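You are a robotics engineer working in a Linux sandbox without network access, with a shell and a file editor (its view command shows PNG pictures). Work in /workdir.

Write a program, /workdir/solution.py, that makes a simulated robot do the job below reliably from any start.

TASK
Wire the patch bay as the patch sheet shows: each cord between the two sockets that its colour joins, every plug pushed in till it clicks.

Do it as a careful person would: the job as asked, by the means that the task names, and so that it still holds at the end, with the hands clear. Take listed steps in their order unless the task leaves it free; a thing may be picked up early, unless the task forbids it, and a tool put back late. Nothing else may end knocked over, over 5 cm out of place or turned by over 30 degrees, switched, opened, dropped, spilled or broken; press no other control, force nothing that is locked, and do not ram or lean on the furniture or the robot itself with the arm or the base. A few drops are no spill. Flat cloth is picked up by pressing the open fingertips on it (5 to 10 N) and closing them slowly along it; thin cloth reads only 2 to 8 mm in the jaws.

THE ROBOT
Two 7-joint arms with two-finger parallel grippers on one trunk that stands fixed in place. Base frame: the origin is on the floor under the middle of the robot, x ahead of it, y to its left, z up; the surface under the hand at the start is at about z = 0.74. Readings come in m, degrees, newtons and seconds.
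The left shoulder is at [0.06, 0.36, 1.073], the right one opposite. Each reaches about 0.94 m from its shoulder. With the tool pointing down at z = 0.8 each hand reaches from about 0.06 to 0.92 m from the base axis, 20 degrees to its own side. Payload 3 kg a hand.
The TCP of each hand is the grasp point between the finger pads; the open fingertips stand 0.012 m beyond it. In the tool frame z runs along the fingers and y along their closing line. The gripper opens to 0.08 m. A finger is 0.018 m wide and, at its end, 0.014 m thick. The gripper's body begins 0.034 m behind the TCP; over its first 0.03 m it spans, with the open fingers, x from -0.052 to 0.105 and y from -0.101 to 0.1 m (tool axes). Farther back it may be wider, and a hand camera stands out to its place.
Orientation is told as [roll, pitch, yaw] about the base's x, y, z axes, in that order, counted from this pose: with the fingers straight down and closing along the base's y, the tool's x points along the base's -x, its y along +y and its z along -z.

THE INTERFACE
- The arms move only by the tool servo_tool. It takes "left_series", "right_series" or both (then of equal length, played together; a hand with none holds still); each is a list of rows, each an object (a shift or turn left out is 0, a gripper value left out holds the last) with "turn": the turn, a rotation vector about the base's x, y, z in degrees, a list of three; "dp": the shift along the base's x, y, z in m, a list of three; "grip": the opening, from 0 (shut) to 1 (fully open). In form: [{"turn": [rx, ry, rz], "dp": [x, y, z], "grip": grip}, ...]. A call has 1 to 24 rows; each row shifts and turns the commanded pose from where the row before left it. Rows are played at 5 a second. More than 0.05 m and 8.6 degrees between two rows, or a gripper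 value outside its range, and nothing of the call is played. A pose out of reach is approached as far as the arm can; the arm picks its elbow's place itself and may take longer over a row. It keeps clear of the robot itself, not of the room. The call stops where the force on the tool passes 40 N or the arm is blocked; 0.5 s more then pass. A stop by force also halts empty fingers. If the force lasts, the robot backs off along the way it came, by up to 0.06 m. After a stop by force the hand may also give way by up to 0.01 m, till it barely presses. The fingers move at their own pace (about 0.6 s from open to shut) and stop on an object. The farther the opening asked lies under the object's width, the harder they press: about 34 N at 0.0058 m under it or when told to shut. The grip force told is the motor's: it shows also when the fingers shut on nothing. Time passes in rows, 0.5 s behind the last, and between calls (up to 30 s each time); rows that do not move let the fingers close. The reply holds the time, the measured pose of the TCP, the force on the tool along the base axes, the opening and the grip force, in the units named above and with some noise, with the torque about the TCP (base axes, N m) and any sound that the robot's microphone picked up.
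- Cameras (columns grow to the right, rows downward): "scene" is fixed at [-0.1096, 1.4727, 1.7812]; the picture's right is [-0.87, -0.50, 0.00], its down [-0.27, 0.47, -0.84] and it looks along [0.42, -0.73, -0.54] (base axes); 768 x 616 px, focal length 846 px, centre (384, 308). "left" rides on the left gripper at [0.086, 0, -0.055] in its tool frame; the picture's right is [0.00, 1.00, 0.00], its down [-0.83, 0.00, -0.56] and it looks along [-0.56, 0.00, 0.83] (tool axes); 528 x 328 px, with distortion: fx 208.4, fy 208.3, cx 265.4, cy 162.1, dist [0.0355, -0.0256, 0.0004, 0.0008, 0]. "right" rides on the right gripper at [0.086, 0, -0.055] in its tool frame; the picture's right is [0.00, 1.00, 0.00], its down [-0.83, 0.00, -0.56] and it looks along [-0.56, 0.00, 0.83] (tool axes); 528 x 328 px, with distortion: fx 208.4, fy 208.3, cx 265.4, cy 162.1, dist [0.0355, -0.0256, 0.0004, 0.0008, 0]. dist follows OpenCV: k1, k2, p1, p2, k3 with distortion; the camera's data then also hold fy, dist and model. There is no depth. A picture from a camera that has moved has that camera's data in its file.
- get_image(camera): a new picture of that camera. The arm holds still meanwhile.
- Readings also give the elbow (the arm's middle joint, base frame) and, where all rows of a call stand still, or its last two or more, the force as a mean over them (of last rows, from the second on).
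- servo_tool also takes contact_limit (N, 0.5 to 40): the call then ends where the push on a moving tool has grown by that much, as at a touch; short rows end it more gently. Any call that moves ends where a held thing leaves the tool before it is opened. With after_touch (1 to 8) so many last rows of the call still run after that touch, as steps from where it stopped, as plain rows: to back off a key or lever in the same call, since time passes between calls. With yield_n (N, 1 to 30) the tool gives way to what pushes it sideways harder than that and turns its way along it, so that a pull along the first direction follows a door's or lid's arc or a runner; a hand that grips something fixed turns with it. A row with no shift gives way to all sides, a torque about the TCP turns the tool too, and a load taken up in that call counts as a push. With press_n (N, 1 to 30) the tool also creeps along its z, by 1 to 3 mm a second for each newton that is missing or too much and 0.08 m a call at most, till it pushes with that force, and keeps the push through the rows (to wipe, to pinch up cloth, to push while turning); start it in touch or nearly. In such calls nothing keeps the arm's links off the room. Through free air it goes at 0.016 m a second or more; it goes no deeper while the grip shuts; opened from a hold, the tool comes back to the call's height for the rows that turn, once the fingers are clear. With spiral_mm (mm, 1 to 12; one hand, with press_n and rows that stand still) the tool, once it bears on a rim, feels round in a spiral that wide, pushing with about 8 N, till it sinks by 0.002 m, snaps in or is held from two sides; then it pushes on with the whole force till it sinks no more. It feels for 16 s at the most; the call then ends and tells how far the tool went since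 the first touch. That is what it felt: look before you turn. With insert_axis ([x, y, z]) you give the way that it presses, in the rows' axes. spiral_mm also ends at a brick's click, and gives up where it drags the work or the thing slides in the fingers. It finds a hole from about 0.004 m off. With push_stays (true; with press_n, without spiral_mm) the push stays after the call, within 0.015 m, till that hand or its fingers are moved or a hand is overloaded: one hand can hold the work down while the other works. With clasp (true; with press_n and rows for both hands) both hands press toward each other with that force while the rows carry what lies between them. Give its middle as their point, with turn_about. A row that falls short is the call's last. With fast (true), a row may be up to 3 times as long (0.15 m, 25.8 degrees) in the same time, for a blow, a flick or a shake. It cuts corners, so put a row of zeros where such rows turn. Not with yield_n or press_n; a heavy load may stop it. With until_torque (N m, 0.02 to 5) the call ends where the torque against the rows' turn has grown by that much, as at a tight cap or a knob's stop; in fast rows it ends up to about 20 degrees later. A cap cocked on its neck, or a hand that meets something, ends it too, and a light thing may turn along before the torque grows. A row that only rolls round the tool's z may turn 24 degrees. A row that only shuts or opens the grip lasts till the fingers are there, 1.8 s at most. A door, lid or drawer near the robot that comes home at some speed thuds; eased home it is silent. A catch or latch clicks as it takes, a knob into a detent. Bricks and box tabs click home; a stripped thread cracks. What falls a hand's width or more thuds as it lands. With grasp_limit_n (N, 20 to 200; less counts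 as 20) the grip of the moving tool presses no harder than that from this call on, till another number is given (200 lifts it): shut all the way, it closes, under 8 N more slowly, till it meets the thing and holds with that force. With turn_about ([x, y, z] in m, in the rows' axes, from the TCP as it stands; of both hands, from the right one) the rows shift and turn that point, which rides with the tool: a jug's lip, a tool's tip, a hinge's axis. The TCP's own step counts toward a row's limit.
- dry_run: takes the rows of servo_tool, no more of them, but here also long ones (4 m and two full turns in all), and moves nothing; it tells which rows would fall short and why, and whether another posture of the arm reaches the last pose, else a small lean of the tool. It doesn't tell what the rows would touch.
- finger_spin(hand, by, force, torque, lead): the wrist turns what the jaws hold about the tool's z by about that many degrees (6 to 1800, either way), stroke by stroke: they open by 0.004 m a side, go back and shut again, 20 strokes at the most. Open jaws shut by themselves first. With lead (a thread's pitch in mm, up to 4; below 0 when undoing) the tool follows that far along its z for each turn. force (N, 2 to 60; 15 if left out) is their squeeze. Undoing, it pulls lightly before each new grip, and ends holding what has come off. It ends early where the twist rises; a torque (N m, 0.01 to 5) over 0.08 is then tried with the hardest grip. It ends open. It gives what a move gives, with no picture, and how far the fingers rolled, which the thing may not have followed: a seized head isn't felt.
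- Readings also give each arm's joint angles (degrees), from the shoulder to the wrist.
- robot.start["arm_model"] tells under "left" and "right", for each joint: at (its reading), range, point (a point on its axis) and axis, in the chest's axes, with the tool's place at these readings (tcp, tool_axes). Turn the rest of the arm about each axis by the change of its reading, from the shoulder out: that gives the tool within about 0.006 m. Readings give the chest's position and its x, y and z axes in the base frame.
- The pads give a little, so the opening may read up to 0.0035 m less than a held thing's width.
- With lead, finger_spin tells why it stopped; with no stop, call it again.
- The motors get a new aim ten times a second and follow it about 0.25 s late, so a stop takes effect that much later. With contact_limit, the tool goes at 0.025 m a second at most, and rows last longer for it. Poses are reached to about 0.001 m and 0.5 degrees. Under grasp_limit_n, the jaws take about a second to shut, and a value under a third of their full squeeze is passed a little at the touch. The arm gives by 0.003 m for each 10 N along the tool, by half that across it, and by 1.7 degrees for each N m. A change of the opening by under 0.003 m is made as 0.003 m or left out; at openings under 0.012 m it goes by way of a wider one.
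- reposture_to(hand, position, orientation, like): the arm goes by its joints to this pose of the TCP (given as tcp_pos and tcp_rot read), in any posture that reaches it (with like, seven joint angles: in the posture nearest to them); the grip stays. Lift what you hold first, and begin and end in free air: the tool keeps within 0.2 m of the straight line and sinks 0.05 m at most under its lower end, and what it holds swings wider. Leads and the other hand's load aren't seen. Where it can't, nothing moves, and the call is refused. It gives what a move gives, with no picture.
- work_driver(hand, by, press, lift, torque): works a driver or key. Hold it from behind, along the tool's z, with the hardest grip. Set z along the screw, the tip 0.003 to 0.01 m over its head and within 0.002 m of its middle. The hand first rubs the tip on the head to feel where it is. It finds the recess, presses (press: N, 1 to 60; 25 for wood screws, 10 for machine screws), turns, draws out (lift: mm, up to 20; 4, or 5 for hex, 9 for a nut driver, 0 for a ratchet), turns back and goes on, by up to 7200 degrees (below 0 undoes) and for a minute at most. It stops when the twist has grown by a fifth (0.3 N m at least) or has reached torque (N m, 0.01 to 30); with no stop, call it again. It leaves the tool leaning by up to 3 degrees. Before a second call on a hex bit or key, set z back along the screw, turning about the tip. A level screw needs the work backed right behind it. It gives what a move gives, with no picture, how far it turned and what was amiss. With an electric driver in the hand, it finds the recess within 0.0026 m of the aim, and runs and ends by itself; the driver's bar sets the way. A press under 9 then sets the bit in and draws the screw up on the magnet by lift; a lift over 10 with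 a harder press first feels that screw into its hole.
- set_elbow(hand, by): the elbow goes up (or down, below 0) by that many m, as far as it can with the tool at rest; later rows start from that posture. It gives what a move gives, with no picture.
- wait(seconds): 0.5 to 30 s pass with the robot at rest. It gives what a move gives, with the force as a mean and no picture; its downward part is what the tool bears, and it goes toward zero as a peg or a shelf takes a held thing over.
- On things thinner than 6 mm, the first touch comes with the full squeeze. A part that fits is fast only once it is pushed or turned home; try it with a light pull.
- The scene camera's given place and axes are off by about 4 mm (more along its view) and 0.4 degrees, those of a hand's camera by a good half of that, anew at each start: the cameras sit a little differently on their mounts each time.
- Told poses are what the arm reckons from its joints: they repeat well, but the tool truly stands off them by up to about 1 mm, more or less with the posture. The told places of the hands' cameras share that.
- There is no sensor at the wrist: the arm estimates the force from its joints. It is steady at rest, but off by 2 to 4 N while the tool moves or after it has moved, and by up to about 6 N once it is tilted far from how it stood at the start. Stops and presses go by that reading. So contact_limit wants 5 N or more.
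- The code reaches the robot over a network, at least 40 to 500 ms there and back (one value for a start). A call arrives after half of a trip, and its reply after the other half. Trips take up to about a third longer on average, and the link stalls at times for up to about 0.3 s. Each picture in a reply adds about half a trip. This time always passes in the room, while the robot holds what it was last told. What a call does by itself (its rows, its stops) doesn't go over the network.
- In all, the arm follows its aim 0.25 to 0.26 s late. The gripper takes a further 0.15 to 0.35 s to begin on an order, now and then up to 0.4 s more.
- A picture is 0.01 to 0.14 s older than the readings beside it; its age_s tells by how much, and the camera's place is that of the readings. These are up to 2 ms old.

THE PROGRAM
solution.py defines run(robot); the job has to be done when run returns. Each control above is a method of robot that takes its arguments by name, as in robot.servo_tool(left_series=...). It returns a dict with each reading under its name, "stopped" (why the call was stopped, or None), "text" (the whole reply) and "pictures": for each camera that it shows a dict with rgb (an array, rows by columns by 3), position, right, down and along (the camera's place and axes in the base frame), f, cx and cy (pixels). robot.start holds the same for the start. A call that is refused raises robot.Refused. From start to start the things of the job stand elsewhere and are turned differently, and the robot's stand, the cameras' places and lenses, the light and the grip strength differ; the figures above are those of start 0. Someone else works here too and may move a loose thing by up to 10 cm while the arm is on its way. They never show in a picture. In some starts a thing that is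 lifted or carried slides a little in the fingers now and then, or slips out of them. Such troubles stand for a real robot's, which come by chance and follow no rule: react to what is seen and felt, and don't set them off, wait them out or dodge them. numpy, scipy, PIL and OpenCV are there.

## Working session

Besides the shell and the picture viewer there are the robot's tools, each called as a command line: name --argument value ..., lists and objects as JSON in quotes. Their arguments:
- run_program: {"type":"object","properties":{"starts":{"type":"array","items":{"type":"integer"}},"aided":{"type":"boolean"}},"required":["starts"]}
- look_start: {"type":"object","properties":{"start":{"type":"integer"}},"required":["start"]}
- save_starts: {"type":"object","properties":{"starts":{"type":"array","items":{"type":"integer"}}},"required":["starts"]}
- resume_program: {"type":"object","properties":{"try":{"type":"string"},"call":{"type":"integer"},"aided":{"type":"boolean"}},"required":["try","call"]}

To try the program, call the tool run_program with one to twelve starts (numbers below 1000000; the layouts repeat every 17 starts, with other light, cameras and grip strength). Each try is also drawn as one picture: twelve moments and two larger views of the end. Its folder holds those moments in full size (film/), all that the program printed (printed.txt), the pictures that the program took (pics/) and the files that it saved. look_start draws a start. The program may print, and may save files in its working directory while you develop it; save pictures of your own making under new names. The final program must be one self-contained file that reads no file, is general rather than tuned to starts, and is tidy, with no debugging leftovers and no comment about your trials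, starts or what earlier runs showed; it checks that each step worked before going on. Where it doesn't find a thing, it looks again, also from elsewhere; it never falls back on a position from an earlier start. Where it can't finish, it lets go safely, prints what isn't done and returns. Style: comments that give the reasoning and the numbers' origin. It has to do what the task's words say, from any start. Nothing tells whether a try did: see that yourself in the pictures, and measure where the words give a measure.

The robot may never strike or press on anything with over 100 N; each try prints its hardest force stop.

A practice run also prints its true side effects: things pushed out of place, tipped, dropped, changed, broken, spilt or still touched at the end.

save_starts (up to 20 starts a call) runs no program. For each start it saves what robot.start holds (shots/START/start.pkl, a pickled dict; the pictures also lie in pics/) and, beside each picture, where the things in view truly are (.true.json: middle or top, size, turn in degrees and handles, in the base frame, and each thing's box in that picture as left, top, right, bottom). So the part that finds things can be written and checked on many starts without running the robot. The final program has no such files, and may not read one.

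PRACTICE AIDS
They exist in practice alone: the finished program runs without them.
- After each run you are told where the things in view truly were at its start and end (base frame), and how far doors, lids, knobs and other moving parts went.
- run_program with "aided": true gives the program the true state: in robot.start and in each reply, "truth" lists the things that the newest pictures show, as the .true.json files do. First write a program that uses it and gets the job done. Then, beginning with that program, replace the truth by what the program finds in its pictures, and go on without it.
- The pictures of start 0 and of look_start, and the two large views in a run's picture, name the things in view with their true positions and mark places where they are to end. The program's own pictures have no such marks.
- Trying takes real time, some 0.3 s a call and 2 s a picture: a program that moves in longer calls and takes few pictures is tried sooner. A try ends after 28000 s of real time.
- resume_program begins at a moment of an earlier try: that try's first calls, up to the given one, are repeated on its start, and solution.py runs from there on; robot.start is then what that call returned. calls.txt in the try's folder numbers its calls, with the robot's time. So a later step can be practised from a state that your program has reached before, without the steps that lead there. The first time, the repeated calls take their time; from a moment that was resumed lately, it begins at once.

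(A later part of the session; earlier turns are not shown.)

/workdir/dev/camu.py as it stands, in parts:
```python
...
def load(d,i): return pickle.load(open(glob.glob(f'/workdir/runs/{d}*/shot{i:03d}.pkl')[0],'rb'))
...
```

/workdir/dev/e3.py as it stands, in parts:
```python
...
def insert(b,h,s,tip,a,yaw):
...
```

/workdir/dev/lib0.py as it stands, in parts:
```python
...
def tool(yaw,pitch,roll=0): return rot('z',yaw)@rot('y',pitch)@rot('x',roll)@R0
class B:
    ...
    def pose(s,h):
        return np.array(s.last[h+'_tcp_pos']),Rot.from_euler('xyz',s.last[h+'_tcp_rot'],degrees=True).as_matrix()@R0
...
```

View /workdir/v/m.png

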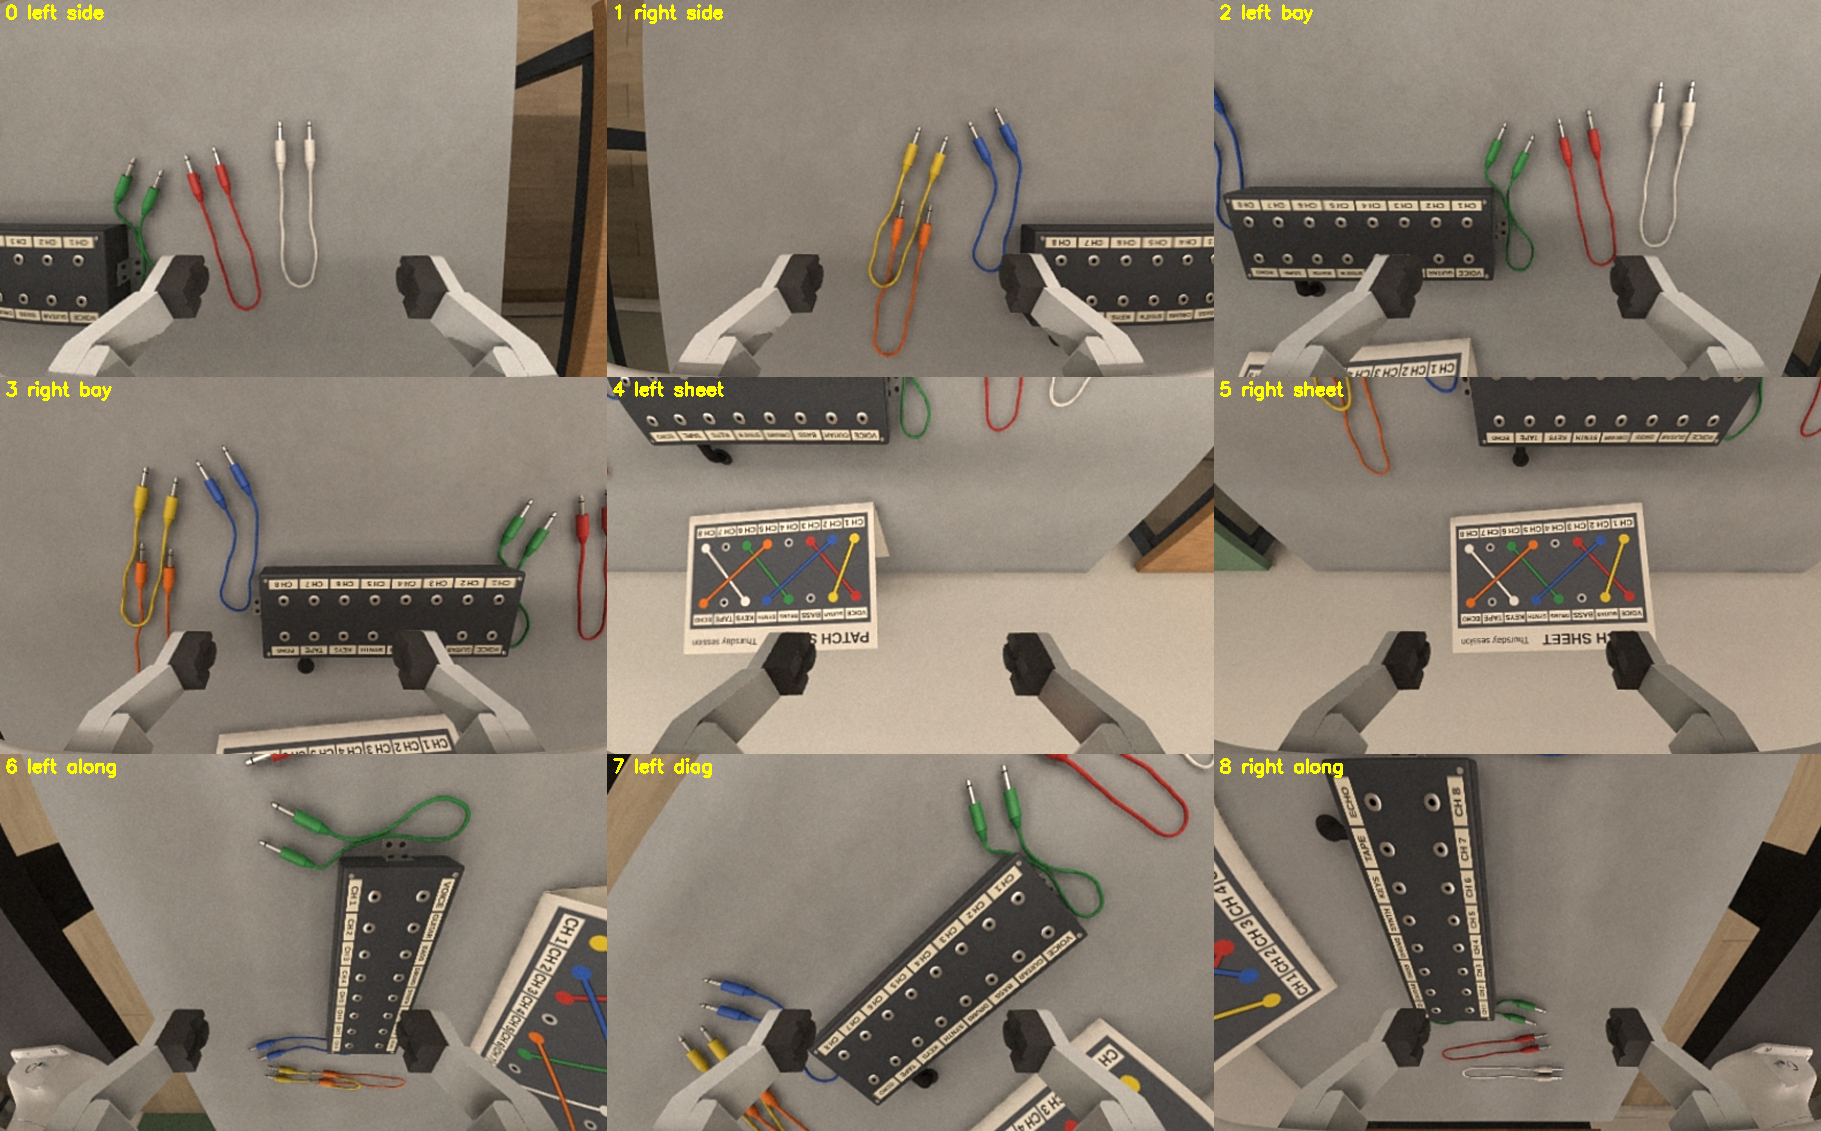

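run_program --starts '[9,10,11,12,13,14,15,16]' --aided true

```text
start 9: the program ran to its end; ended at 18 s after 17 calls; force stops 0; side effects: none; picture: runs/007_start9/film.png
truly, at the start (base frame, m): green patch cord middle [0.563, 0.183, 0.743]; green cord plug middle [0.447, 0.132, 0.747], turned 106.0 degrees; green cord plug middle [0.437, 0.164, 0.747], turned -76.0 degrees; red patch cord middle [0.532, 0.214, 0.746]; red cord plug middle [0.4, 0.232, 0.747], turned -104.0 degrees; red cord plug middle [0.424, 0.274, 0.747], turned -106.0 degrees; white patch cord middle [0.546, 0.346, 0.743]; white cord plug middle [0.421, 0.319, 0.747], turned 93.0 degrees; white cord plug middle [0.419, 0.361, 0.747], turned -88.0 degrees; blue patch cord middle [0.566, -0.212, 0.776]; blue cord plug middle [0.463, -0.263, 0.747], turned 112.0 degrees; blue cord plug middle [0.447, -0.224, 0.747], turned 112.0 degrees; orange patch cord middle [0.752, -0.336, 0.743]; orange cord plug middle [0.626, -0.356, 0.747], turned -91.0 degrees; orange cord plug middle [0.626, -0.314, 0.747], turned 90.0 degrees; yellow patch cord middle [0.53, -0.531, 0.743]
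truly, at the end (base frame, m): green patch cord middle [0.563, 0.183, 0.743]; green cord plug middle [0.447, 0.132, 0.747], turned 106.0 degrees; green cord plug middle [0.437, 0.164, 0.747], turned -76.0 degrees; red patch cord middle [0.532, 0.214, 0.746]; red cord plug middle [0.4, 0.232, 0.747], turned -104.0 degrees; red cord plug middle [0.424, 0.274, 0.747], turned -106.0 degrees; white patch cord middle [0.546, 0.346, 0.743]; white cord plug middle [0.421, 0.319, 0.747], turned 93.0 degrees; white cord plug middle [0.419, 0.361, 0.747], turned -88.0 degrees; blue patch cord middle [0.566, -0.212, 0.776]; blue cord plug middle [0.463, -0.263, 0.747], turned 112.0 degrees; blue cord plug middle [0.447, -0.224, 0.747], turned 112.0 degrees; orange patch cord middle [0.752, -0.336, 0.743]; orange cord plug middle [0.626, -0.356, 0.747], turned -91.0 degrees; orange cord plug middle [0.626, -0.314, 0.747], turned 90.0 degrees; yellow patch cord middle [0.53, -0.531, 0.743]

start 10: the program ran to its end; ended at 19 s after 17 calls; force stops 0; side effects: none; picture: runs/007_start10/film.png
truly, at the start (base frame, m): green patch cord middle [0.552, 0.133, 0.743]; green cord plug middle [0.438, 0.073, 0.747], turned -100.0 degrees; green cord plug middle [0.437, 0.115, 0.747], turned -89.0 degrees; red patch cord middle [0.792, 0.329, 0.743]; red cord plug middle [0.669, 0.295, 0.747], turned -84.0 degrees; red cord plug middle [0.665, 0.336, 0.747], turned 97.0 degrees; white patch cord middle [0.696, 0.401, 0.743]; white cord plug middle [0.568, 0.401, 0.747], turned 81.0 degrees; white cord plug middle [0.575, 0.442, 0.747], turned -100.0 degrees; blue patch cord middle [0.693, -0.324, 0.744]; blue cord plug middle [0.561, -0.323, 0.747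], turned 83.0 degrees; blue cord plug middle [0.577, -0.284, 0.747], turned 84.0 degrees; orange patch cord middle [0.716, -0.375, 0.744]; orange cord plug middle [0.597, -0.424, 0.747], turned 104.0 degrees; orange cord plug middle [0.59, -0.385, 0.747], turned 101.0 degrees; yellow patch cord middle [0.556, -0.372, 0.743]
truly, at the end (base frame, m): green patch cord middle [0.552, 0.133, 0.743]; green cord plug middle [0.438, 0.073, 0.747], turned -100.0 degrees; green cord plug middle [0.437, 0.115, 0.747], turned -89.0 degrees; red patch cord middle [0.792, 0.329, 0.743]; red cord plug middle [0.669, 0.295, 0.747], turned -84.0 degrees; red cord plug middle [0.665, 0.336, 0.747], turned 97.0 degrees; white patch cord middle [0.696, 0.401, 0.743]; white cord plug middle [0.568, 0.401, 0.747], turned 81.0 degrees; white cord plug middle [0.575, 0.442, 0.747], turned -100.0 degrees; blue patch cord middle [0.693, -0.324, 0.744]; blue cord plug middle [0.561, -0.323, 0.747], turned 83.0 degrees; blue cord plug middle [0.577, -0.284, 0.747], turned 84.0 degrees; orange patch cord middle [0.716, -0.375, 0.744]; orange cord plug middle [0.597, -0.424, 0.747], turned 104.0 degrees; orange cord plug middle [0.59, -0.385, 0.747], turned 101.0 degrees; yellow patch cord middle [0.556, -0.372, 0.743]

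start 11: the program ran to its end; ended at 18 s after 17 calls; force stops 0; side effects: none; picture: runs/007_start11/film.png
truly, at the start (base frame, m): green patch cord middle [0.702, 0.227, 0.743]; green cord plug middle [0.578, 0.195, 0.747], turned 96.0 degrees; green cord plug middle [0.575, 0.237, 0.747], turned -86.0 degrees; red patch cord middle [0.594, 0.305, 0.743]; red cord plug middle [0.478, 0.251, 0.747], turned -75.0 degrees; red cord plug middle [0.467, 0.291, 0.747], turned 106.0 degrees; white patch cord middle [0.639, 0.447, 0.743]; white cord plug middle [0.522, 0.395, 0.747], turned 105.0 degrees; white cord plug middle [0.512, 0.436, 0.747], turned -76.0 degrees; blue patch cord middle [0.56, -0.325, 0.743]; blue cord plug middle [0.431, -0.311, 0.747], turned -120.0 degrees; blue cord plug middle [0.452, -0.274, 0.747], turned 61.0 degrees; orange patch cord middle [0.628, -0.379, 0.743]; orange cord plug middle [0.502, -0.401, 0.747], turned -90.0 degrees; orange cord plug middle [0.502, -0.359, 0.747], turned 91.0 degrees; yellow patch cord middle [0.513, -0.433, 0.743]
truly, at the end (base frame, m): green patch cord middle [0.702, 0.227, 0.743]; green cord plug middle [0.578, 0.195, 0.747], turned 96.0 degrees; green cord plug middle [0.575, 0.237, 0.747], turned -86.0 degrees; red patch cord middle [0.594, 0.305, 0.743]; red cord plug middle [0.478, 0.251, 0.747], turned -75.0 degrees; red cord plug middle [0.467, 0.291, 0.747], turned 106.0 degrees; white patch cord middle [0.639, 0.447, 0.743]; white cord plug middle [0.522, 0.395, 0.747], turned 105.0 degrees; white cord plug middle [0.512, 0.436, 0.747], turned -76.0 degrees; blue patch cord middle [0.56, -0.325, 0.743]; blue cord plug middle [0.431, -0.311, 0.747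], turned -120.0 degrees; blue cord plug middle [0.452, -0.274, 0.747], turned 61.0 degrees; orange patch cord middle [0.628, -0.379, 0.743]; orange cord plug middle [0.502, -0.401, 0.747], turned -90.0 degrees; orange cord plug middle [0.502, -0.359, 0.747], turned 91.0 degrees; yellow patch cord middle [0.513, -0.433, 0.743]

start 12: the program ran to its end; ended at 22 s after 17 calls; force stops 0; side effects: none; picture: runs/007_start12/film.png
truly, at the start (base frame, m): green patch cord middle [0.548, 0.333, 0.743]; green cord plug middle [0.418, 0.342, 0.747], turned 68.0 degrees; green cord plug middle [0.436, 0.38, 0.747], turned -116.0 degrees; red patch cord middle [0.675, 0.441, 0.743]; red cord plug middle [0.547, 0.434, 0.747], turned -97.0 degrees; red cord plug middle [0.552, 0.476, 0.747], turned 84.0 degrees; white patch cord middle [0.72, 0.64, 0.743]; white cord plug middle [0.619, 0.563, 0.747], turned 118.0 degrees; white cord plug middle [0.599, 0.6, 0.747], turned -63.0 degrees; blue patch cord middle [0.557, -0.115, 0.743]; blue cord plug middle [0.442, -0.069, 0.747], turned -114.0 degrees; blue cord plug middle [0.459, -0.031, 0.747], turned 67.0 degrees; orange patch cord middle [0.711, -0.264, 0.743]; orange cord plug middle [0.584, -0.277, 0.747], turned -94.0 degrees; orange cord plug middle [0.586, -0.235, 0.747], turned 87.0 degrees; yellow patch cord middle [0.667, -0.371, 0.743]
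truly, at the end (base frame, m): green patch cord middle [0.548, 0.333, 0.743]; green cord plug middle [0.418, 0.342, 0.747], turned 68.0 degrees; green cord plug middle [0.436, 0.38, 0.747], turned -116.0 degrees; red patch cord middle [0.675, 0.441, 0.743]; red cord plug middle [0.547, 0.434, 0.747], turned -97.0 degrees; red cord plug middle [0.552, 0.476, 0.747], turned 84.0 degrees; white patch cord middle [0.72, 0.64, 0.743]; white cord plug middle [0.619, 0.563, 0.747], turned 118.0 degrees; white cord plug middle [0.599, 0.6, 0.747], turned -63.0 degrees; blue patch cord middle [0.557, -0.115, 0.743]; blue cord plug middle [0.442, -0.069, 0.747], turned -114.0 degrees; blue cord plug middle [0.459, -0.031, 0.747], turned 67.0 degrees; orange patch cord middle [0.711, -0.264, 0.743]; orange cord plug middle [0.584, -0.277, 0.747], turned -94.0 degrees; orange cord plug middle [0.586, -0.235, 0.747], turned 87.0 degrees; yellow patch cord middle [0.667, -0.371, 0.743]

start 13: the program ran to its end; ended at 17 s after 17 calls; force stops 0; side effects: none; picture: runs/007_start13/film.png
truly, at the start (base frame, m): green patch cord middle [0.509, 0.328, 0.743]; green cord plug middle [0.396, 0.284, 0.747], turned 93.0 degrees; green cord plug middle [0.41, 0.324, 0.747], turned 72.0 degrees; red patch cord middle [0.753, 0.504, 0.743]; red cord plug middle [0.626, 0.486, 0.747], turned -92.0 degrees; red cord plug middle [0.627, 0.528, 0.747], turned 89.0 degrees; white patch cord middle [0.681, 0.6, 0.743]; white cord plug middle [0.554, 0.586, 0.747], turned 87.0 degrees; white cord plug middle [0.557, 0.628, 0.747], turned -94.0 degrees; blue patch cord middle [0.609, -0.092, 0.746]; blue cord plug middle [0.491, -0.063, 0.747], turned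 -105.0 degrees; blue cord plug middle [0.5, -0.022, 0.747], turned -110.0 degrees; orange patch cord middle [0.544, -0.114, 0.744]; orange cord plug middle [0.434, -0.176, 0.747], turned 82.0 degrees; orange cord plug middle [0.419, -0.141, 0.747], turned 112.0 degrees; yellow patch cord middle [0.486, -0.191, 0.745]
truly, at the end (base frame, m): green patch cord middle [0.509, 0.328, 0.743]; green cord plug middle [0.396, 0.284, 0.747], turned 93.0 degrees; green cord plug middle [0.41, 0.324, 0.747], turned 72.0 degrees; red patch cord middle [0.753, 0.504, 0.743]; red cord plug middle [0.626, 0.486, 0.747], turned -92.0 degrees; white cord plug middle [0.554, 0.586, 0.747], turned 87.0 degrees; blue patch cord middle [0.609, -0.092, 0.746]; blue cord plug middle [0.491, -0.063, 0.747], turned -105.0 degrees; blue cord plug middle [0.5, -0.022, 0.747], turned -110.0 degrees; orange patch cord middle [0.544, -0.114, 0.744]; orange cord plug middle [0.434, -0.176, 0.747], turned 82.0 degrees; orange cord plug middle [0.419, -0.141, 0.747], turned 112.0 degrees; yellow patch cord middle [0.486, -0.191, 0.745]; yellow cord plug middle [0.397, -0.285, 0.747], turned -53.0 degrees; yellow cord plug middle [0.374, -0.25, 0.747], turned -54.0 degrees; patch sheet middle [0.85, 0.154, 0.873], turned -75.0 degrees

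start 14: the program ran to its end; ended at 20 s after 17 calls; force stops 0; side effects: none; picture: runs/007_start14/film.png
truly, at the start (base frame, m): green patch cord middle [0.642, 0.283, 0.743]; green cord plug middle [0.554, 0.191, 0.747], turned 129.0 degrees; green cord plug middle [0.53, 0.223, 0.747], turned 126.0 degrees; red patch cord middle [0.547, 0.269, 0.744]; red cord plug middle [0.428, 0.221, 0.747], turned 102.0 degrees; red cord plug middle [0.419, 0.262, 0.747], turned 102.0 degrees; white patch cord middle [0.511, 0.422, 0.743]; white cord plug middle [0.404, 0.352, 0.747], turned 115.0 degrees; white cord plug middle [0.387, 0.39, 0.747], turned -67.0 degrees; blue patch cord middle [0.575, -0.258, 0.744]; blue cord plug middle [0.474, -0.241, 0.747], turned -78.0 degrees; blue cord plug middle [0.466, -0.2, 0.747], turned 101.0 degrees; orange patch cord middle [0.698, -0.394, 0.743]; orange cord plug middle [0.572, -0.416, 0.747], turned -90.0 degrees; orange cord plug middle [0.572, -0.374, 0.747], turned 91.0 degrees; yellow patch cord middle [0.494, -0.472, 0.743]
truly, at the end (base frame, m): green patch cord middle [0.642, 0.283, 0.743]; green cord plug middle [0.554, 0.191, 0.747], turned 129.0 degrees; green cord plug middle [0.53, 0.223, 0.747], turned 126.0 degrees; red patch cord middle [0.547, 0.269, 0.744]; red cord plug middle [0.428, 0.221, 0.747], turned 102.0 degrees; red cord plug middle [0.419, 0.262, 0.747], turned 102.0 degrees; white patch cord middle [0.511, 0.422, 0.743]; white cord plug middle [0.404, 0.352, 0.747], turned 115.0 degrees; white cord plug middle [0.387, 0.39, 0.747], turned -67.0 degrees; blue patch cord middle [0.575, -0.258, 0.744]; blue cord plug middle [0.474, -0.241, 0.747],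 turned -78.0 degrees; blue cord plug middle [0.466, -0.2, 0.747], turned 101.0 degrees; orange patch cord middle [0.698, -0.394, 0.743]; orange cord plug middle [0.572, -0.416, 0.747], turned -90.0 degrees; orange cord plug middle [0.572, -0.374, 0.747], turned 91.0 degrees; yellow patch cord middle [0.494, -0.472, 0.743]

start 15: the program ran to its end; ended at 22 s after 17 calls; force stops 0; side effects: none; picture: runs/007_start15/film.png
truly, at the start (base frame, m): green patch cord middle [0.618, 0.265, 0.744]; green cord plug middle [0.489, 0.277, 0.747], turned 63.0 degrees; green cord plug middle [0.51, 0.314, 0.747], turned -119.0 degrees; red patch cord middle [0.662, 0.393, 0.743]; red cord plug middle [0.534, 0.387, 0.747], turned -98.0 degrees; red cord plug middle [0.539, 0.429, 0.747], turned 84.0 degrees; white patch cord middle [0.517, 0.523, 0.743]; white cord plug middle [0.403, 0.466, 0.747], turned 108.0 degrees; white cord plug middle [0.39, 0.506, 0.747], turned -74.0 degrees; blue patch cord middle [0.523, -0.133, 0.743]; blue cord plug middle [0.423, -0.129, 0.747], turned -69.0 degrees; blue cord plug middle [0.408, -0.09, 0.747], turned 111.0 degrees; orange patch cord middle [0.743, -0.319, 0.743]; orange cord plug middle [0.617, -0.341, 0.747], turned -90.0 degrees; orange cord plug middle [0.617, -0.299, 0.747], turned 91.0 degrees; yellow patch cord middle [0.606, -0.386, 0.743]
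truly, at the end (base frame, m): green patch cord middle [0.618, 0.265, 0.744]; green cord plug middle [0.489, 0.277, 0.747], turned 63.0 degrees; green cord plug middle [0.51, 0.314, 0.747], turned -119.0 degrees; red patch cord middle [0.662, 0.393, 0.743]; red cord plug middle [0.534, 0.387, 0.747], turned -98.0 degrees; red cord plug middle [0.539, 0.429, 0.747], turned 84.0 degrees; white patch cord middle [0.517, 0.523, 0.743]; white cord plug middle [0.403, 0.466, 0.747], turned 108.0 degrees; white cord plug middle [0.39, 0.506, 0.747], turned -74.0 degrees; blue patch cord middle [0.523, -0.133, 0.743]; blue cord plug middle [0.423, -0.129, 0.747], turned -69.0 degrees; blue cord plug middle [0.408, -0.09, 0.747], turned 111.0 degrees; orange patch cord middle [0.743, -0.319, 0.743]; orange cord plug middle [0.617, -0.341, 0.747], turned -90.0 degrees; orange cord plug middle [0.617, -0.299, 0.747], turned 91.0 degrees; yellow patch cord middle [0.606, -0.386, 0.743]

start 16: the program ran to its end; ended at 19 s after 17 calls; force stops 0; side effects: none; picture: runs/007_start16/film.png
truly, at the start (base frame, m): green patch cord middle [0.57, 0.21, 0.743]; green cord plug middle [0.443, 0.18, 0.747], turned 84.0 degrees; green cord plug middle [0.449, 0.222, 0.747], turned -98.0 degrees; red patch cord middle [0.648, 0.309, 0.743]; red cord plug middle [0.528, 0.272, 0.747], turned 102.0 degrees; red cord plug middle [0.52, 0.309, 0.747], turned 96.0 degrees; white patch cord middle [0.62, 0.34, 0.746]; white cord plug middle [0.509, 0.41, 0.747], turned 49.0 degrees; white cord plug middle [0.559, 0.453, 0.747], turned 37.0 degrees; blue patch cord middle [0.587, -0.188, 0.745]; blue cord plug middle [0.499, -0.166, 0.747], turned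 -74.0 degrees; blue cord plug middle [0.488, -0.125, 0.747], turned 106.0 degrees; orange patch cord middle [0.564, -0.281, 0.743]; orange cord plug middle [0.46, -0.355, 0.747], turned -64.0 degrees; orange cord plug middle [0.442, -0.317, 0.747], turned 116.0 degrees; yellow patch cord middle [0.694, -0.429, 0.743]
truly, at the end (base frame, m): green patch cord middle [0.57, 0.21, 0.743]; green cord plug middle [0.443, 0.18, 0.747], turned 84.0 degrees; green cord plug middle [0.449, 0.222, 0.747], turned -98.0 degrees; red patch cord middle [0.648, 0.309, 0.743]; red cord plug middle [0.528, 0.272, 0.747], turned 102.0 degrees; red cord plug middle [0.52, 0.309, 0.747], turned 96.0 degrees; white patch cord middle [0.62, 0.34, 0.746]; white cord plug middle [0.509, 0.41, 0.747], turned 49.0 degrees; white cord plug middle [0.559, 0.453, 0.747], turned 37.0 degrees; blue patch cord middle [0.587, -0.188, 0.745]; blue cord plug middle [0.499, -0.166, 0.747], turned -74.0 degrees; blue cord plug middle [0.488, -0.125, 0.747], turned 106.0 degrees; orange patch cord middle [0.564, -0.281, 0.743]; orange cord plug middle [0.46, -0.355, 0.747], turned -64.0 degrees; orange cord plug middle [0.442, -0.317, 0.747], turned 116.0 degrees; yellow patch cord middle [0.694, -0.429, 0.743]
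```

```bash
cd /workdir; mkdir -p src; cat > src/10_base.py <<'EOF'
import itertools

import cv2
import numpy as np
from scipy import ndimage, optimize
from scipy.spatial.transform import Rotation

# ---------------------------------------------------------------------------
# Geometry
# ---------------------------------------------------------------------------

UP = np.array([0.0, 0.0, 1.0])
FINGERS_DOWN = np.diag([-1.0, 1.0, -1.0])     # the tool's axes at roll = pitch = yaw = 0
SIDE = {"left": 1, "right": -1}               # sign of y on each hand's own side
CAMERA_AT = np.array([0.086, 0.0, -0.055])    # hand camera in the tool frame (data sheet)
TABLE = 0.74


def unit(v):
    v = np.asarray(v, float)
    return v / np.maximum(np.linalg.norm(v, axis=-1, keepdims=True), 1e-12)


def turn(axis, degrees):
    return Rotation.from_rotvec(unit(axis) * np.radians(degrees)).as_matrix()


def tool_axes(yaw, pitch):
    """Tool orientation; a positive pitch lifts the camera and leans the hand away from it."""
    return turn(UP, yaw) @ turn([0, 1, 0], pitch) @ FINGERS_DOWN


def heading(v):
    return np.degrees(np.arctan2(v[1], v[0]))


def angle_between(a, b):
    return np.degrees(np.arccos(np.clip(np.dot(unit(a), unit(b)), -1, 1)))


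def grid(*axes):
    return np.stack(np.meshgrid(*axes, indexing="ij"), -1)


def tool_pose(reply, hand):
    axes = Rotation.from_euler("xyz", reply[hand + "_tcp_rot"], degrees=True).as_matrix()
    return np.array(reply[hand + "_tcp_pos"], float), axes @ FINGERS_DOWN
EOF
cat > src/20_view.py <<'EOF'


# ---------------------------------------------------------------------------
# Pictures
# ---------------------------------------------------------------------------

class View:
    """One picture of a hand camera, with its lens, its place and the hand's pose."""

    def __init__(self, reply, hand, mount):
        picture = reply["pictures"][hand]
        self.hand = hand
        self.rgb = np.asarray(picture["rgb"], np.float32)
        self.focal = np.array([picture["f"], picture.get("fy", picture["f"])])
        self.centre = np.array([picture["cx"], picture["cy"]])
        self.dist = np.array(picture.get("dist", np.zeros(5)), float)
        u, _, vt = np.linalg.svd(np.array([picture[k] for k in ("right", "down", "along")], float))
        self.told = np.array(picture["position"], float), u @ vt
        self.tcp, self.tool = tool_pose(reply, hand)
        self.opening = reply[hand + "_gripper_width"]
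        self.remount(mount)
        self.free = self._unhidden()

    def remount(self, mount):
        """Correct the told camera pose by a shift (m) and a turn (rad) in the camera's axes."""
        place, axes = self.told
        self.place = place + mount[:3] @ axes
        self.axes = Rotation.from_rotvec(mount[3:]).as_matrix() @ axes

    def project(self, points):
        """Pixels of base-frame points; points behind or far beside the lens land off the picture."""
        p = (np.asarray(points) - self.place) @ self.axes.T
        depth = np.maximum(p[..., 2], 1e-4)
        x, y = p[..., 0] / depth, p[..., 1] / depth
        r2 = np.minimum(x * x + y * y, 2.6)       # the polynomial folds back past the corners
        k1, k2, p1, p2, k3 = self.dist
        gain = 1 + r2 * (k1 + r2 * (k2 + r2 * k3))
        bent = np.stack([x * gain + 2 * p1 * x * y + p2 * (r2 + 2 * x * x),
                         y * gain + p1 * (r2 + 2 * y * y) + 2 * p2 * x * y], -1)
        return np.clip(bent * self.focal + self.centre, -3000, 3000)

    def rays(self, pixels):
        lens = np.array([[self.focal[0], 0, self.centre[0]], [0, self.focal[1], self.centre[1]], [0, 0, 1]])
        pixels = np.asarray(pixels, float)
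        flat = cv2.undistortPoints(pixels.reshape(-1, 1, 2), lens, self.dist)[:, 0]
        return unit(np.c_[flat, np.ones(len(flat))] @ self.axes).reshape(*pixels.shape[:-1], 3)

    def at_height(self, pixels, z):
        rays = self.rays(pixels)
        return self.place + rays * ((z - self.place[2]) / np.minimum(rays[..., 2:], -1e-3))

    def look_up(self, image, points):
        """Values of a picture-sized array at base-frame points, 0 off the picture."""
        return sample(image, self.project(points))

    def _unhidden(self):
        """1 where the hand's own fingers and palm do not cover the picture."""
        mask = np.ones(self.rgb.shape[:2], np.uint8)
        for sign in (1, -1):
            for near, far in zip(FINGER_SECTIONS, FINGER_SECTIONS[1:]):
                corners = [(x, sign * (self.opening / 2 + y), z) for z, half, inner, outer in (near, far)
                           for x in (-half, half) for y in (inner, outer)]
                pixels = self.project(self.tcp + np.array(corners) @ self.tool.T)
                cv2.fillConvexPoly(mask, cv2.convexHull(np.round(pixels).astype(np.int32)), 0)
        mask[-8:] = 0
        return cv2.erode(mask, np.ones((5, 5), np.uint8)).astype(np.float32)


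def sample(image, pixels):
    flat = pixels.reshape(-1, 2).astype(np.float32)
    padded = np.pad(flat, ((0, -len(flat) % 512), (0, 0))).reshape(-1, 512, 2)    # remap wants a 2-D map
    values = cv2.remap(image, padded, None, cv2.INTER_LINEAR).reshape(-1, *image.shape[2:])
    return values[:len(flat)].reshape(*pixels.shape[:-1], *image.shape[2:])


# A finger's cross-sections from tip to root: z, half width, inner and outer y beyond half the opening.
FINGER_SECTIONS = [(0.012, 0.009, 0.0, 0.0145), (-0.007, 0.009, 0.0, 0.015),
                   (-0.009, 0.009, 0.007, 0.016), (-0.026, 0.0105, 0.012, 0.027),
                   (-0.045, 0.0105, 0.012, 0.027)]
EOF
cat > dev/data.py <<'EOF'
import pickle,glob,os,sys
import numpy as np, cv2
np.set_printoptions(precision=4,suppress=True,linewidth=170)
def source(upto='99'):
    g={}
    exec(compile(''.join(open(f).read() for f in sorted(glob.glob('/workdir/src/*.py')) if os.path.basename(f)[:2]<=upto),'sol','exec'),g); return g
def survey(s):
    d=glob.glob(f'/workdir/runs/00[67]_start{s}')[0]; out=[]
    for f in sorted(glob.glob(d+'/shot*.pkl')):
        p=pickle.load(open(f,'rb')); r=dict(p['read']); r['pictures']={p['cam']:p}; out.append((p['cam'],p['tag'],r))
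    return out
def save(name,rgb): cv2.imwrite('/workdir/v/'+name+'.png',np.clip(rgb,0,255).astype(np.uint8)[:,:,::-1])
def tile(ims,cols):
    ims=list(ims)
    while len(ims)%cols: ims.append(np.zeros_like(ims[0]))
    return np.vstack([np.hstack(ims[i:i+cols]) for i in range(0,len(ims),cols)])
EOF
cat > /tmp/a.py <<'EOF'
import sys; sys.path.insert(0,'/workdir/dev')
from data import *
globals().update(source())
ims=[]
for s in (0,1,2,3,4,5,6,7,8):
    h,t,r=survey(s)[s%2]; v=View(r,h,np.zeros(6)); im=v.rgb.copy()
    e=cv2.morphologyEx(v.free,cv2.MORPH_GRADIENT,np.ones((2,2)))>0; im[e]=[255,0,255]
    ims.append(cv2.resize(im[190:,20:510],None,fx=1.3,fy=1.3)); print(s,h,v.focal,v.centre,v.dist,(v.place-v.tcp)@v.tool,v.axes[2]@v.tool)
save('a',tile(ims,3))
EOF
python3 /tmp/a.py
```

```text
Traceback (most recent call last):
  File "/tmp/a.py", line 6, in <module>
    h,t,r=survey(s)[s%2]; v=View(r,h,np.zeros(6)); im=v.rgb.copy()
                            ~~~~^^^^^^^^^^^^^^^^^
  File "sol", line 66, in __init__
  File "sol", line 46, in tool_pose
KeyError: 'left_tcp_rot'
```

View /workdir/v/a.png

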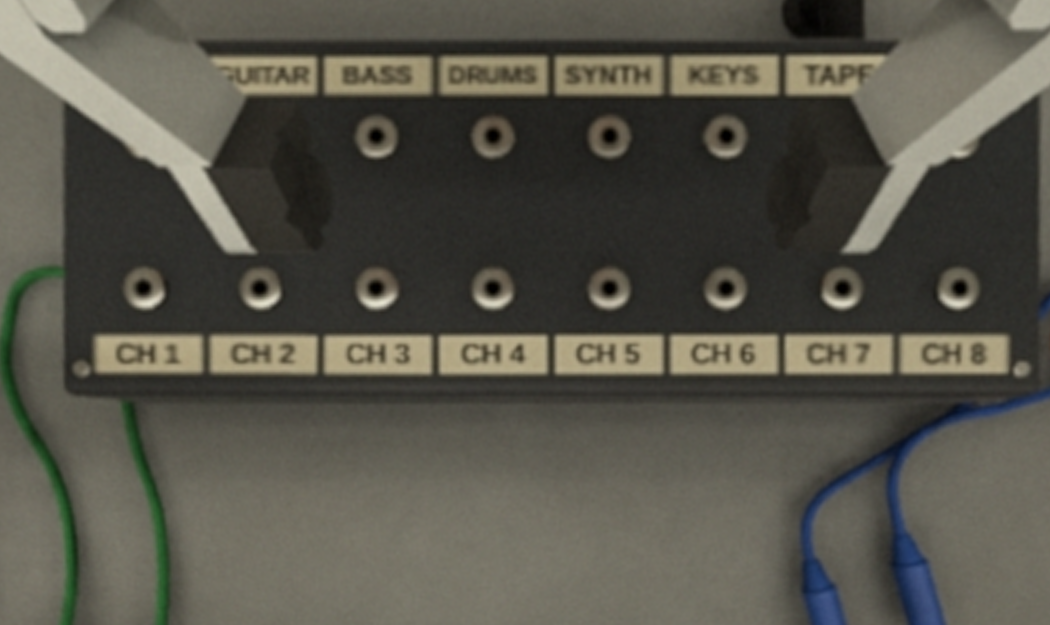

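```bash
cd /workdir; cat > /tmp/a.py <<'EOF'
import sys; sys.path.insert(0,'/workdir/dev')
from data import *
globals().update(source())
h,t,r=survey(0)[0]; print(r.keys(), r['text'])
for s in range(17):
    d=pickle.load(open(f'/workdir/shots/{s}/start.pkl','rb'))
    for h in SIDE:
        v=View(d,h,np.zeros(6)); 
        if s<5: print(s,h,v.focal,v.centre,v.dist,(v.place-v.tcp)@v.tool,v.axes[2]@v.tool,v.axes[0]@v.tool)
EOF
python3 /tmp/a.py
```

```text
dict_keys(['stopped', 'text', 'taken', 'truth', 'pictures']) taken
0 left [208.4 208.3] [265.4 162.1] [ 0.0355 -0.0256  0.0004  0.0008  0.    ] [ 0.0862  0.0005 -0.0538] [-0.5631  0.0009  0.8264] [ 0.0007  1.     -0.0006]
0 right [208.4 208.3] [265.4 162.1] [ 0.0355 -0.0256  0.0004  0.0008  0.    ] [ 0.0854  0.0012 -0.055 ] [-0.5623 -0.      0.8269] [-0.0001  1.      0.    ]
1 left [208.4 208.3] [265.4 162.1] [ 0.0355 -0.0256  0.0004  0.0008  0.    ] [ 0.0861  0.0002 -0.0543] [-0.5601 -0.0014  0.8284] [-0.0014  1.      0.0008]
1 right [208.4 208.3] [265.4 162.1] [ 0.0355 -0.0256  0.0004  0.0008  0.    ] [ 0.0861  0.0007 -0.0552] [-0.561  -0.0014  0.8278] [-0.0011  1.      0.001 ]
2 left [208.4 208.3] [265.4 162.1] [ 0.0355 -0.0256  0.0004  0.0008  0.    ] [ 0.0847 -0.0002 -0.054 ] [-0.5624 -0.      0.8269] [-0.0002  1.     -0.0001]
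2 right [208.4 208.3] [265.4 162.1] [ 0.0355 -0.0256  0.0004  0.0008  0.    ] [ 0.0851 -0.0009 -0.0551] [-0.5626  0.0004  0.8267] [-0.0004  1.     -0.0007]
3 left [208.4 208.3] [265.4 162.1] [ 0.0355 -0.0256  0.0004  0.0008  0.    ] [ 0.0851 -0.0002 -0.0539] [-0.5639 -0.0012  0.8259] [-0.0007  1.      0.001 ]
3 right [208.4 208.3] [265.4 162.1] [ 0.0355 -0.0256  0.0004  0.0008  0.    ] [ 0.0852 -0.0007 -0.0554] [-0.5634 -0.0009  0.8262] [-0.0014  1.      0.0002]
4 left [208.4 208.3] [265.4 162.1] [ 0.0355 -0.0256  0.0004  0.0008  0.    ] [ 0.0859  0.0011 -0.0542] [-0.5622  0.0001  0.827 ] [0.0007 1.     0.0003]
4 right [208.4 208.3] [265.4 162.1] [ 0.0355 -0.0256  0.0004  0.0008  0.    ] [ 0.0849  0.0008 -0.0554] [-0.5625 -0.0001  0.8268] [0.     1.     0.0001]
```

```bash
cd /workdir; python3 - <<'EOF'
s=open('src/20_view.py').read()
s=s.replace('''def __init__(self, reply, hand, mount):
        picture = reply["pictures"][hand]
''','''def __init__(self, picture, hand, reading, mount):
''').replace('tool_pose(reply, hand)','tool_pose(reading, hand)').replace('reply[hand +','reading[hand +')
open('src/20_view.py','w').write(s)
s=open('dev/data.py').read()
a=s.index('def survey'); b=s.index('def save')
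s=s[:a]+'''from scipy.spatial.transform import Rotation
def survey(s,G):
    d=glob.glob(f'/workdir/runs/00[67]_start{s}')[0]; out=[]
    st=pickle.load(open(f'/workdir/shots/{s}/start.pkl','rb'))
    for f in sorted(glob.glob(d+'/shot*.pkl')):
        p=pickle.load(open(f,'rb')); h=p['cam']
        v0=G['View'](st['pictures'][h],h,st,np.zeros(6)); v=G['View'](p,h,st,np.zeros(6))
        T=v.axes.T@v0.axes@v0.tool; t=v.place+v.axes.T@v0.axes@(v0.tcp-v0.place)
        rd={h+'_tcp_pos':t,h+'_tcp_rot':Rotation.from_matrix(T@G['FINGERS_DOWN']).as_euler('xyz',degrees=True),h+'_gripper_width':0.08}
        v=G['View'](p,h,rd,np.zeros(6)); v.tag=p['tag']; v.truth=p['read']['truth']; out.append(v)
    return out
'''+s[b:]
open('dev/data.py','w').write(s)
EOF
cat > /tmp/a.py <<'EOF'
import sys; sys.path.insert(0,'/workdir/dev')
from data import *
G=source(); globals().update(G)
ims=[]
for s in (0,1,2,3,4,5,6,7,8):
    v=survey(s,G)[s%2]; im=v.rgb.copy()
    e=cv2.morphologyEx(v.free,cv2.MORPH_GRADIENT,np.ones((2,2)))>0; im[e]=[255,0,255]
    ims.append(cv2.resize(im[190:,20:510],None,fx=1.3,fy=1.3))
v=survey(1,G)[0]
big=cv2.resize(v.rgb[205:328,40:488],None,fx=4,fy=4,interpolation=cv2.INTER_CUBIC)
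t=tile(ims,3); save('a',np.vstack([t,np.pad(big,((0,0),(0,t.shape[1]-big.shape[1]),(0,0)))]))
EOF
python3 /tmp/a.py
```

```text
(no output)
```

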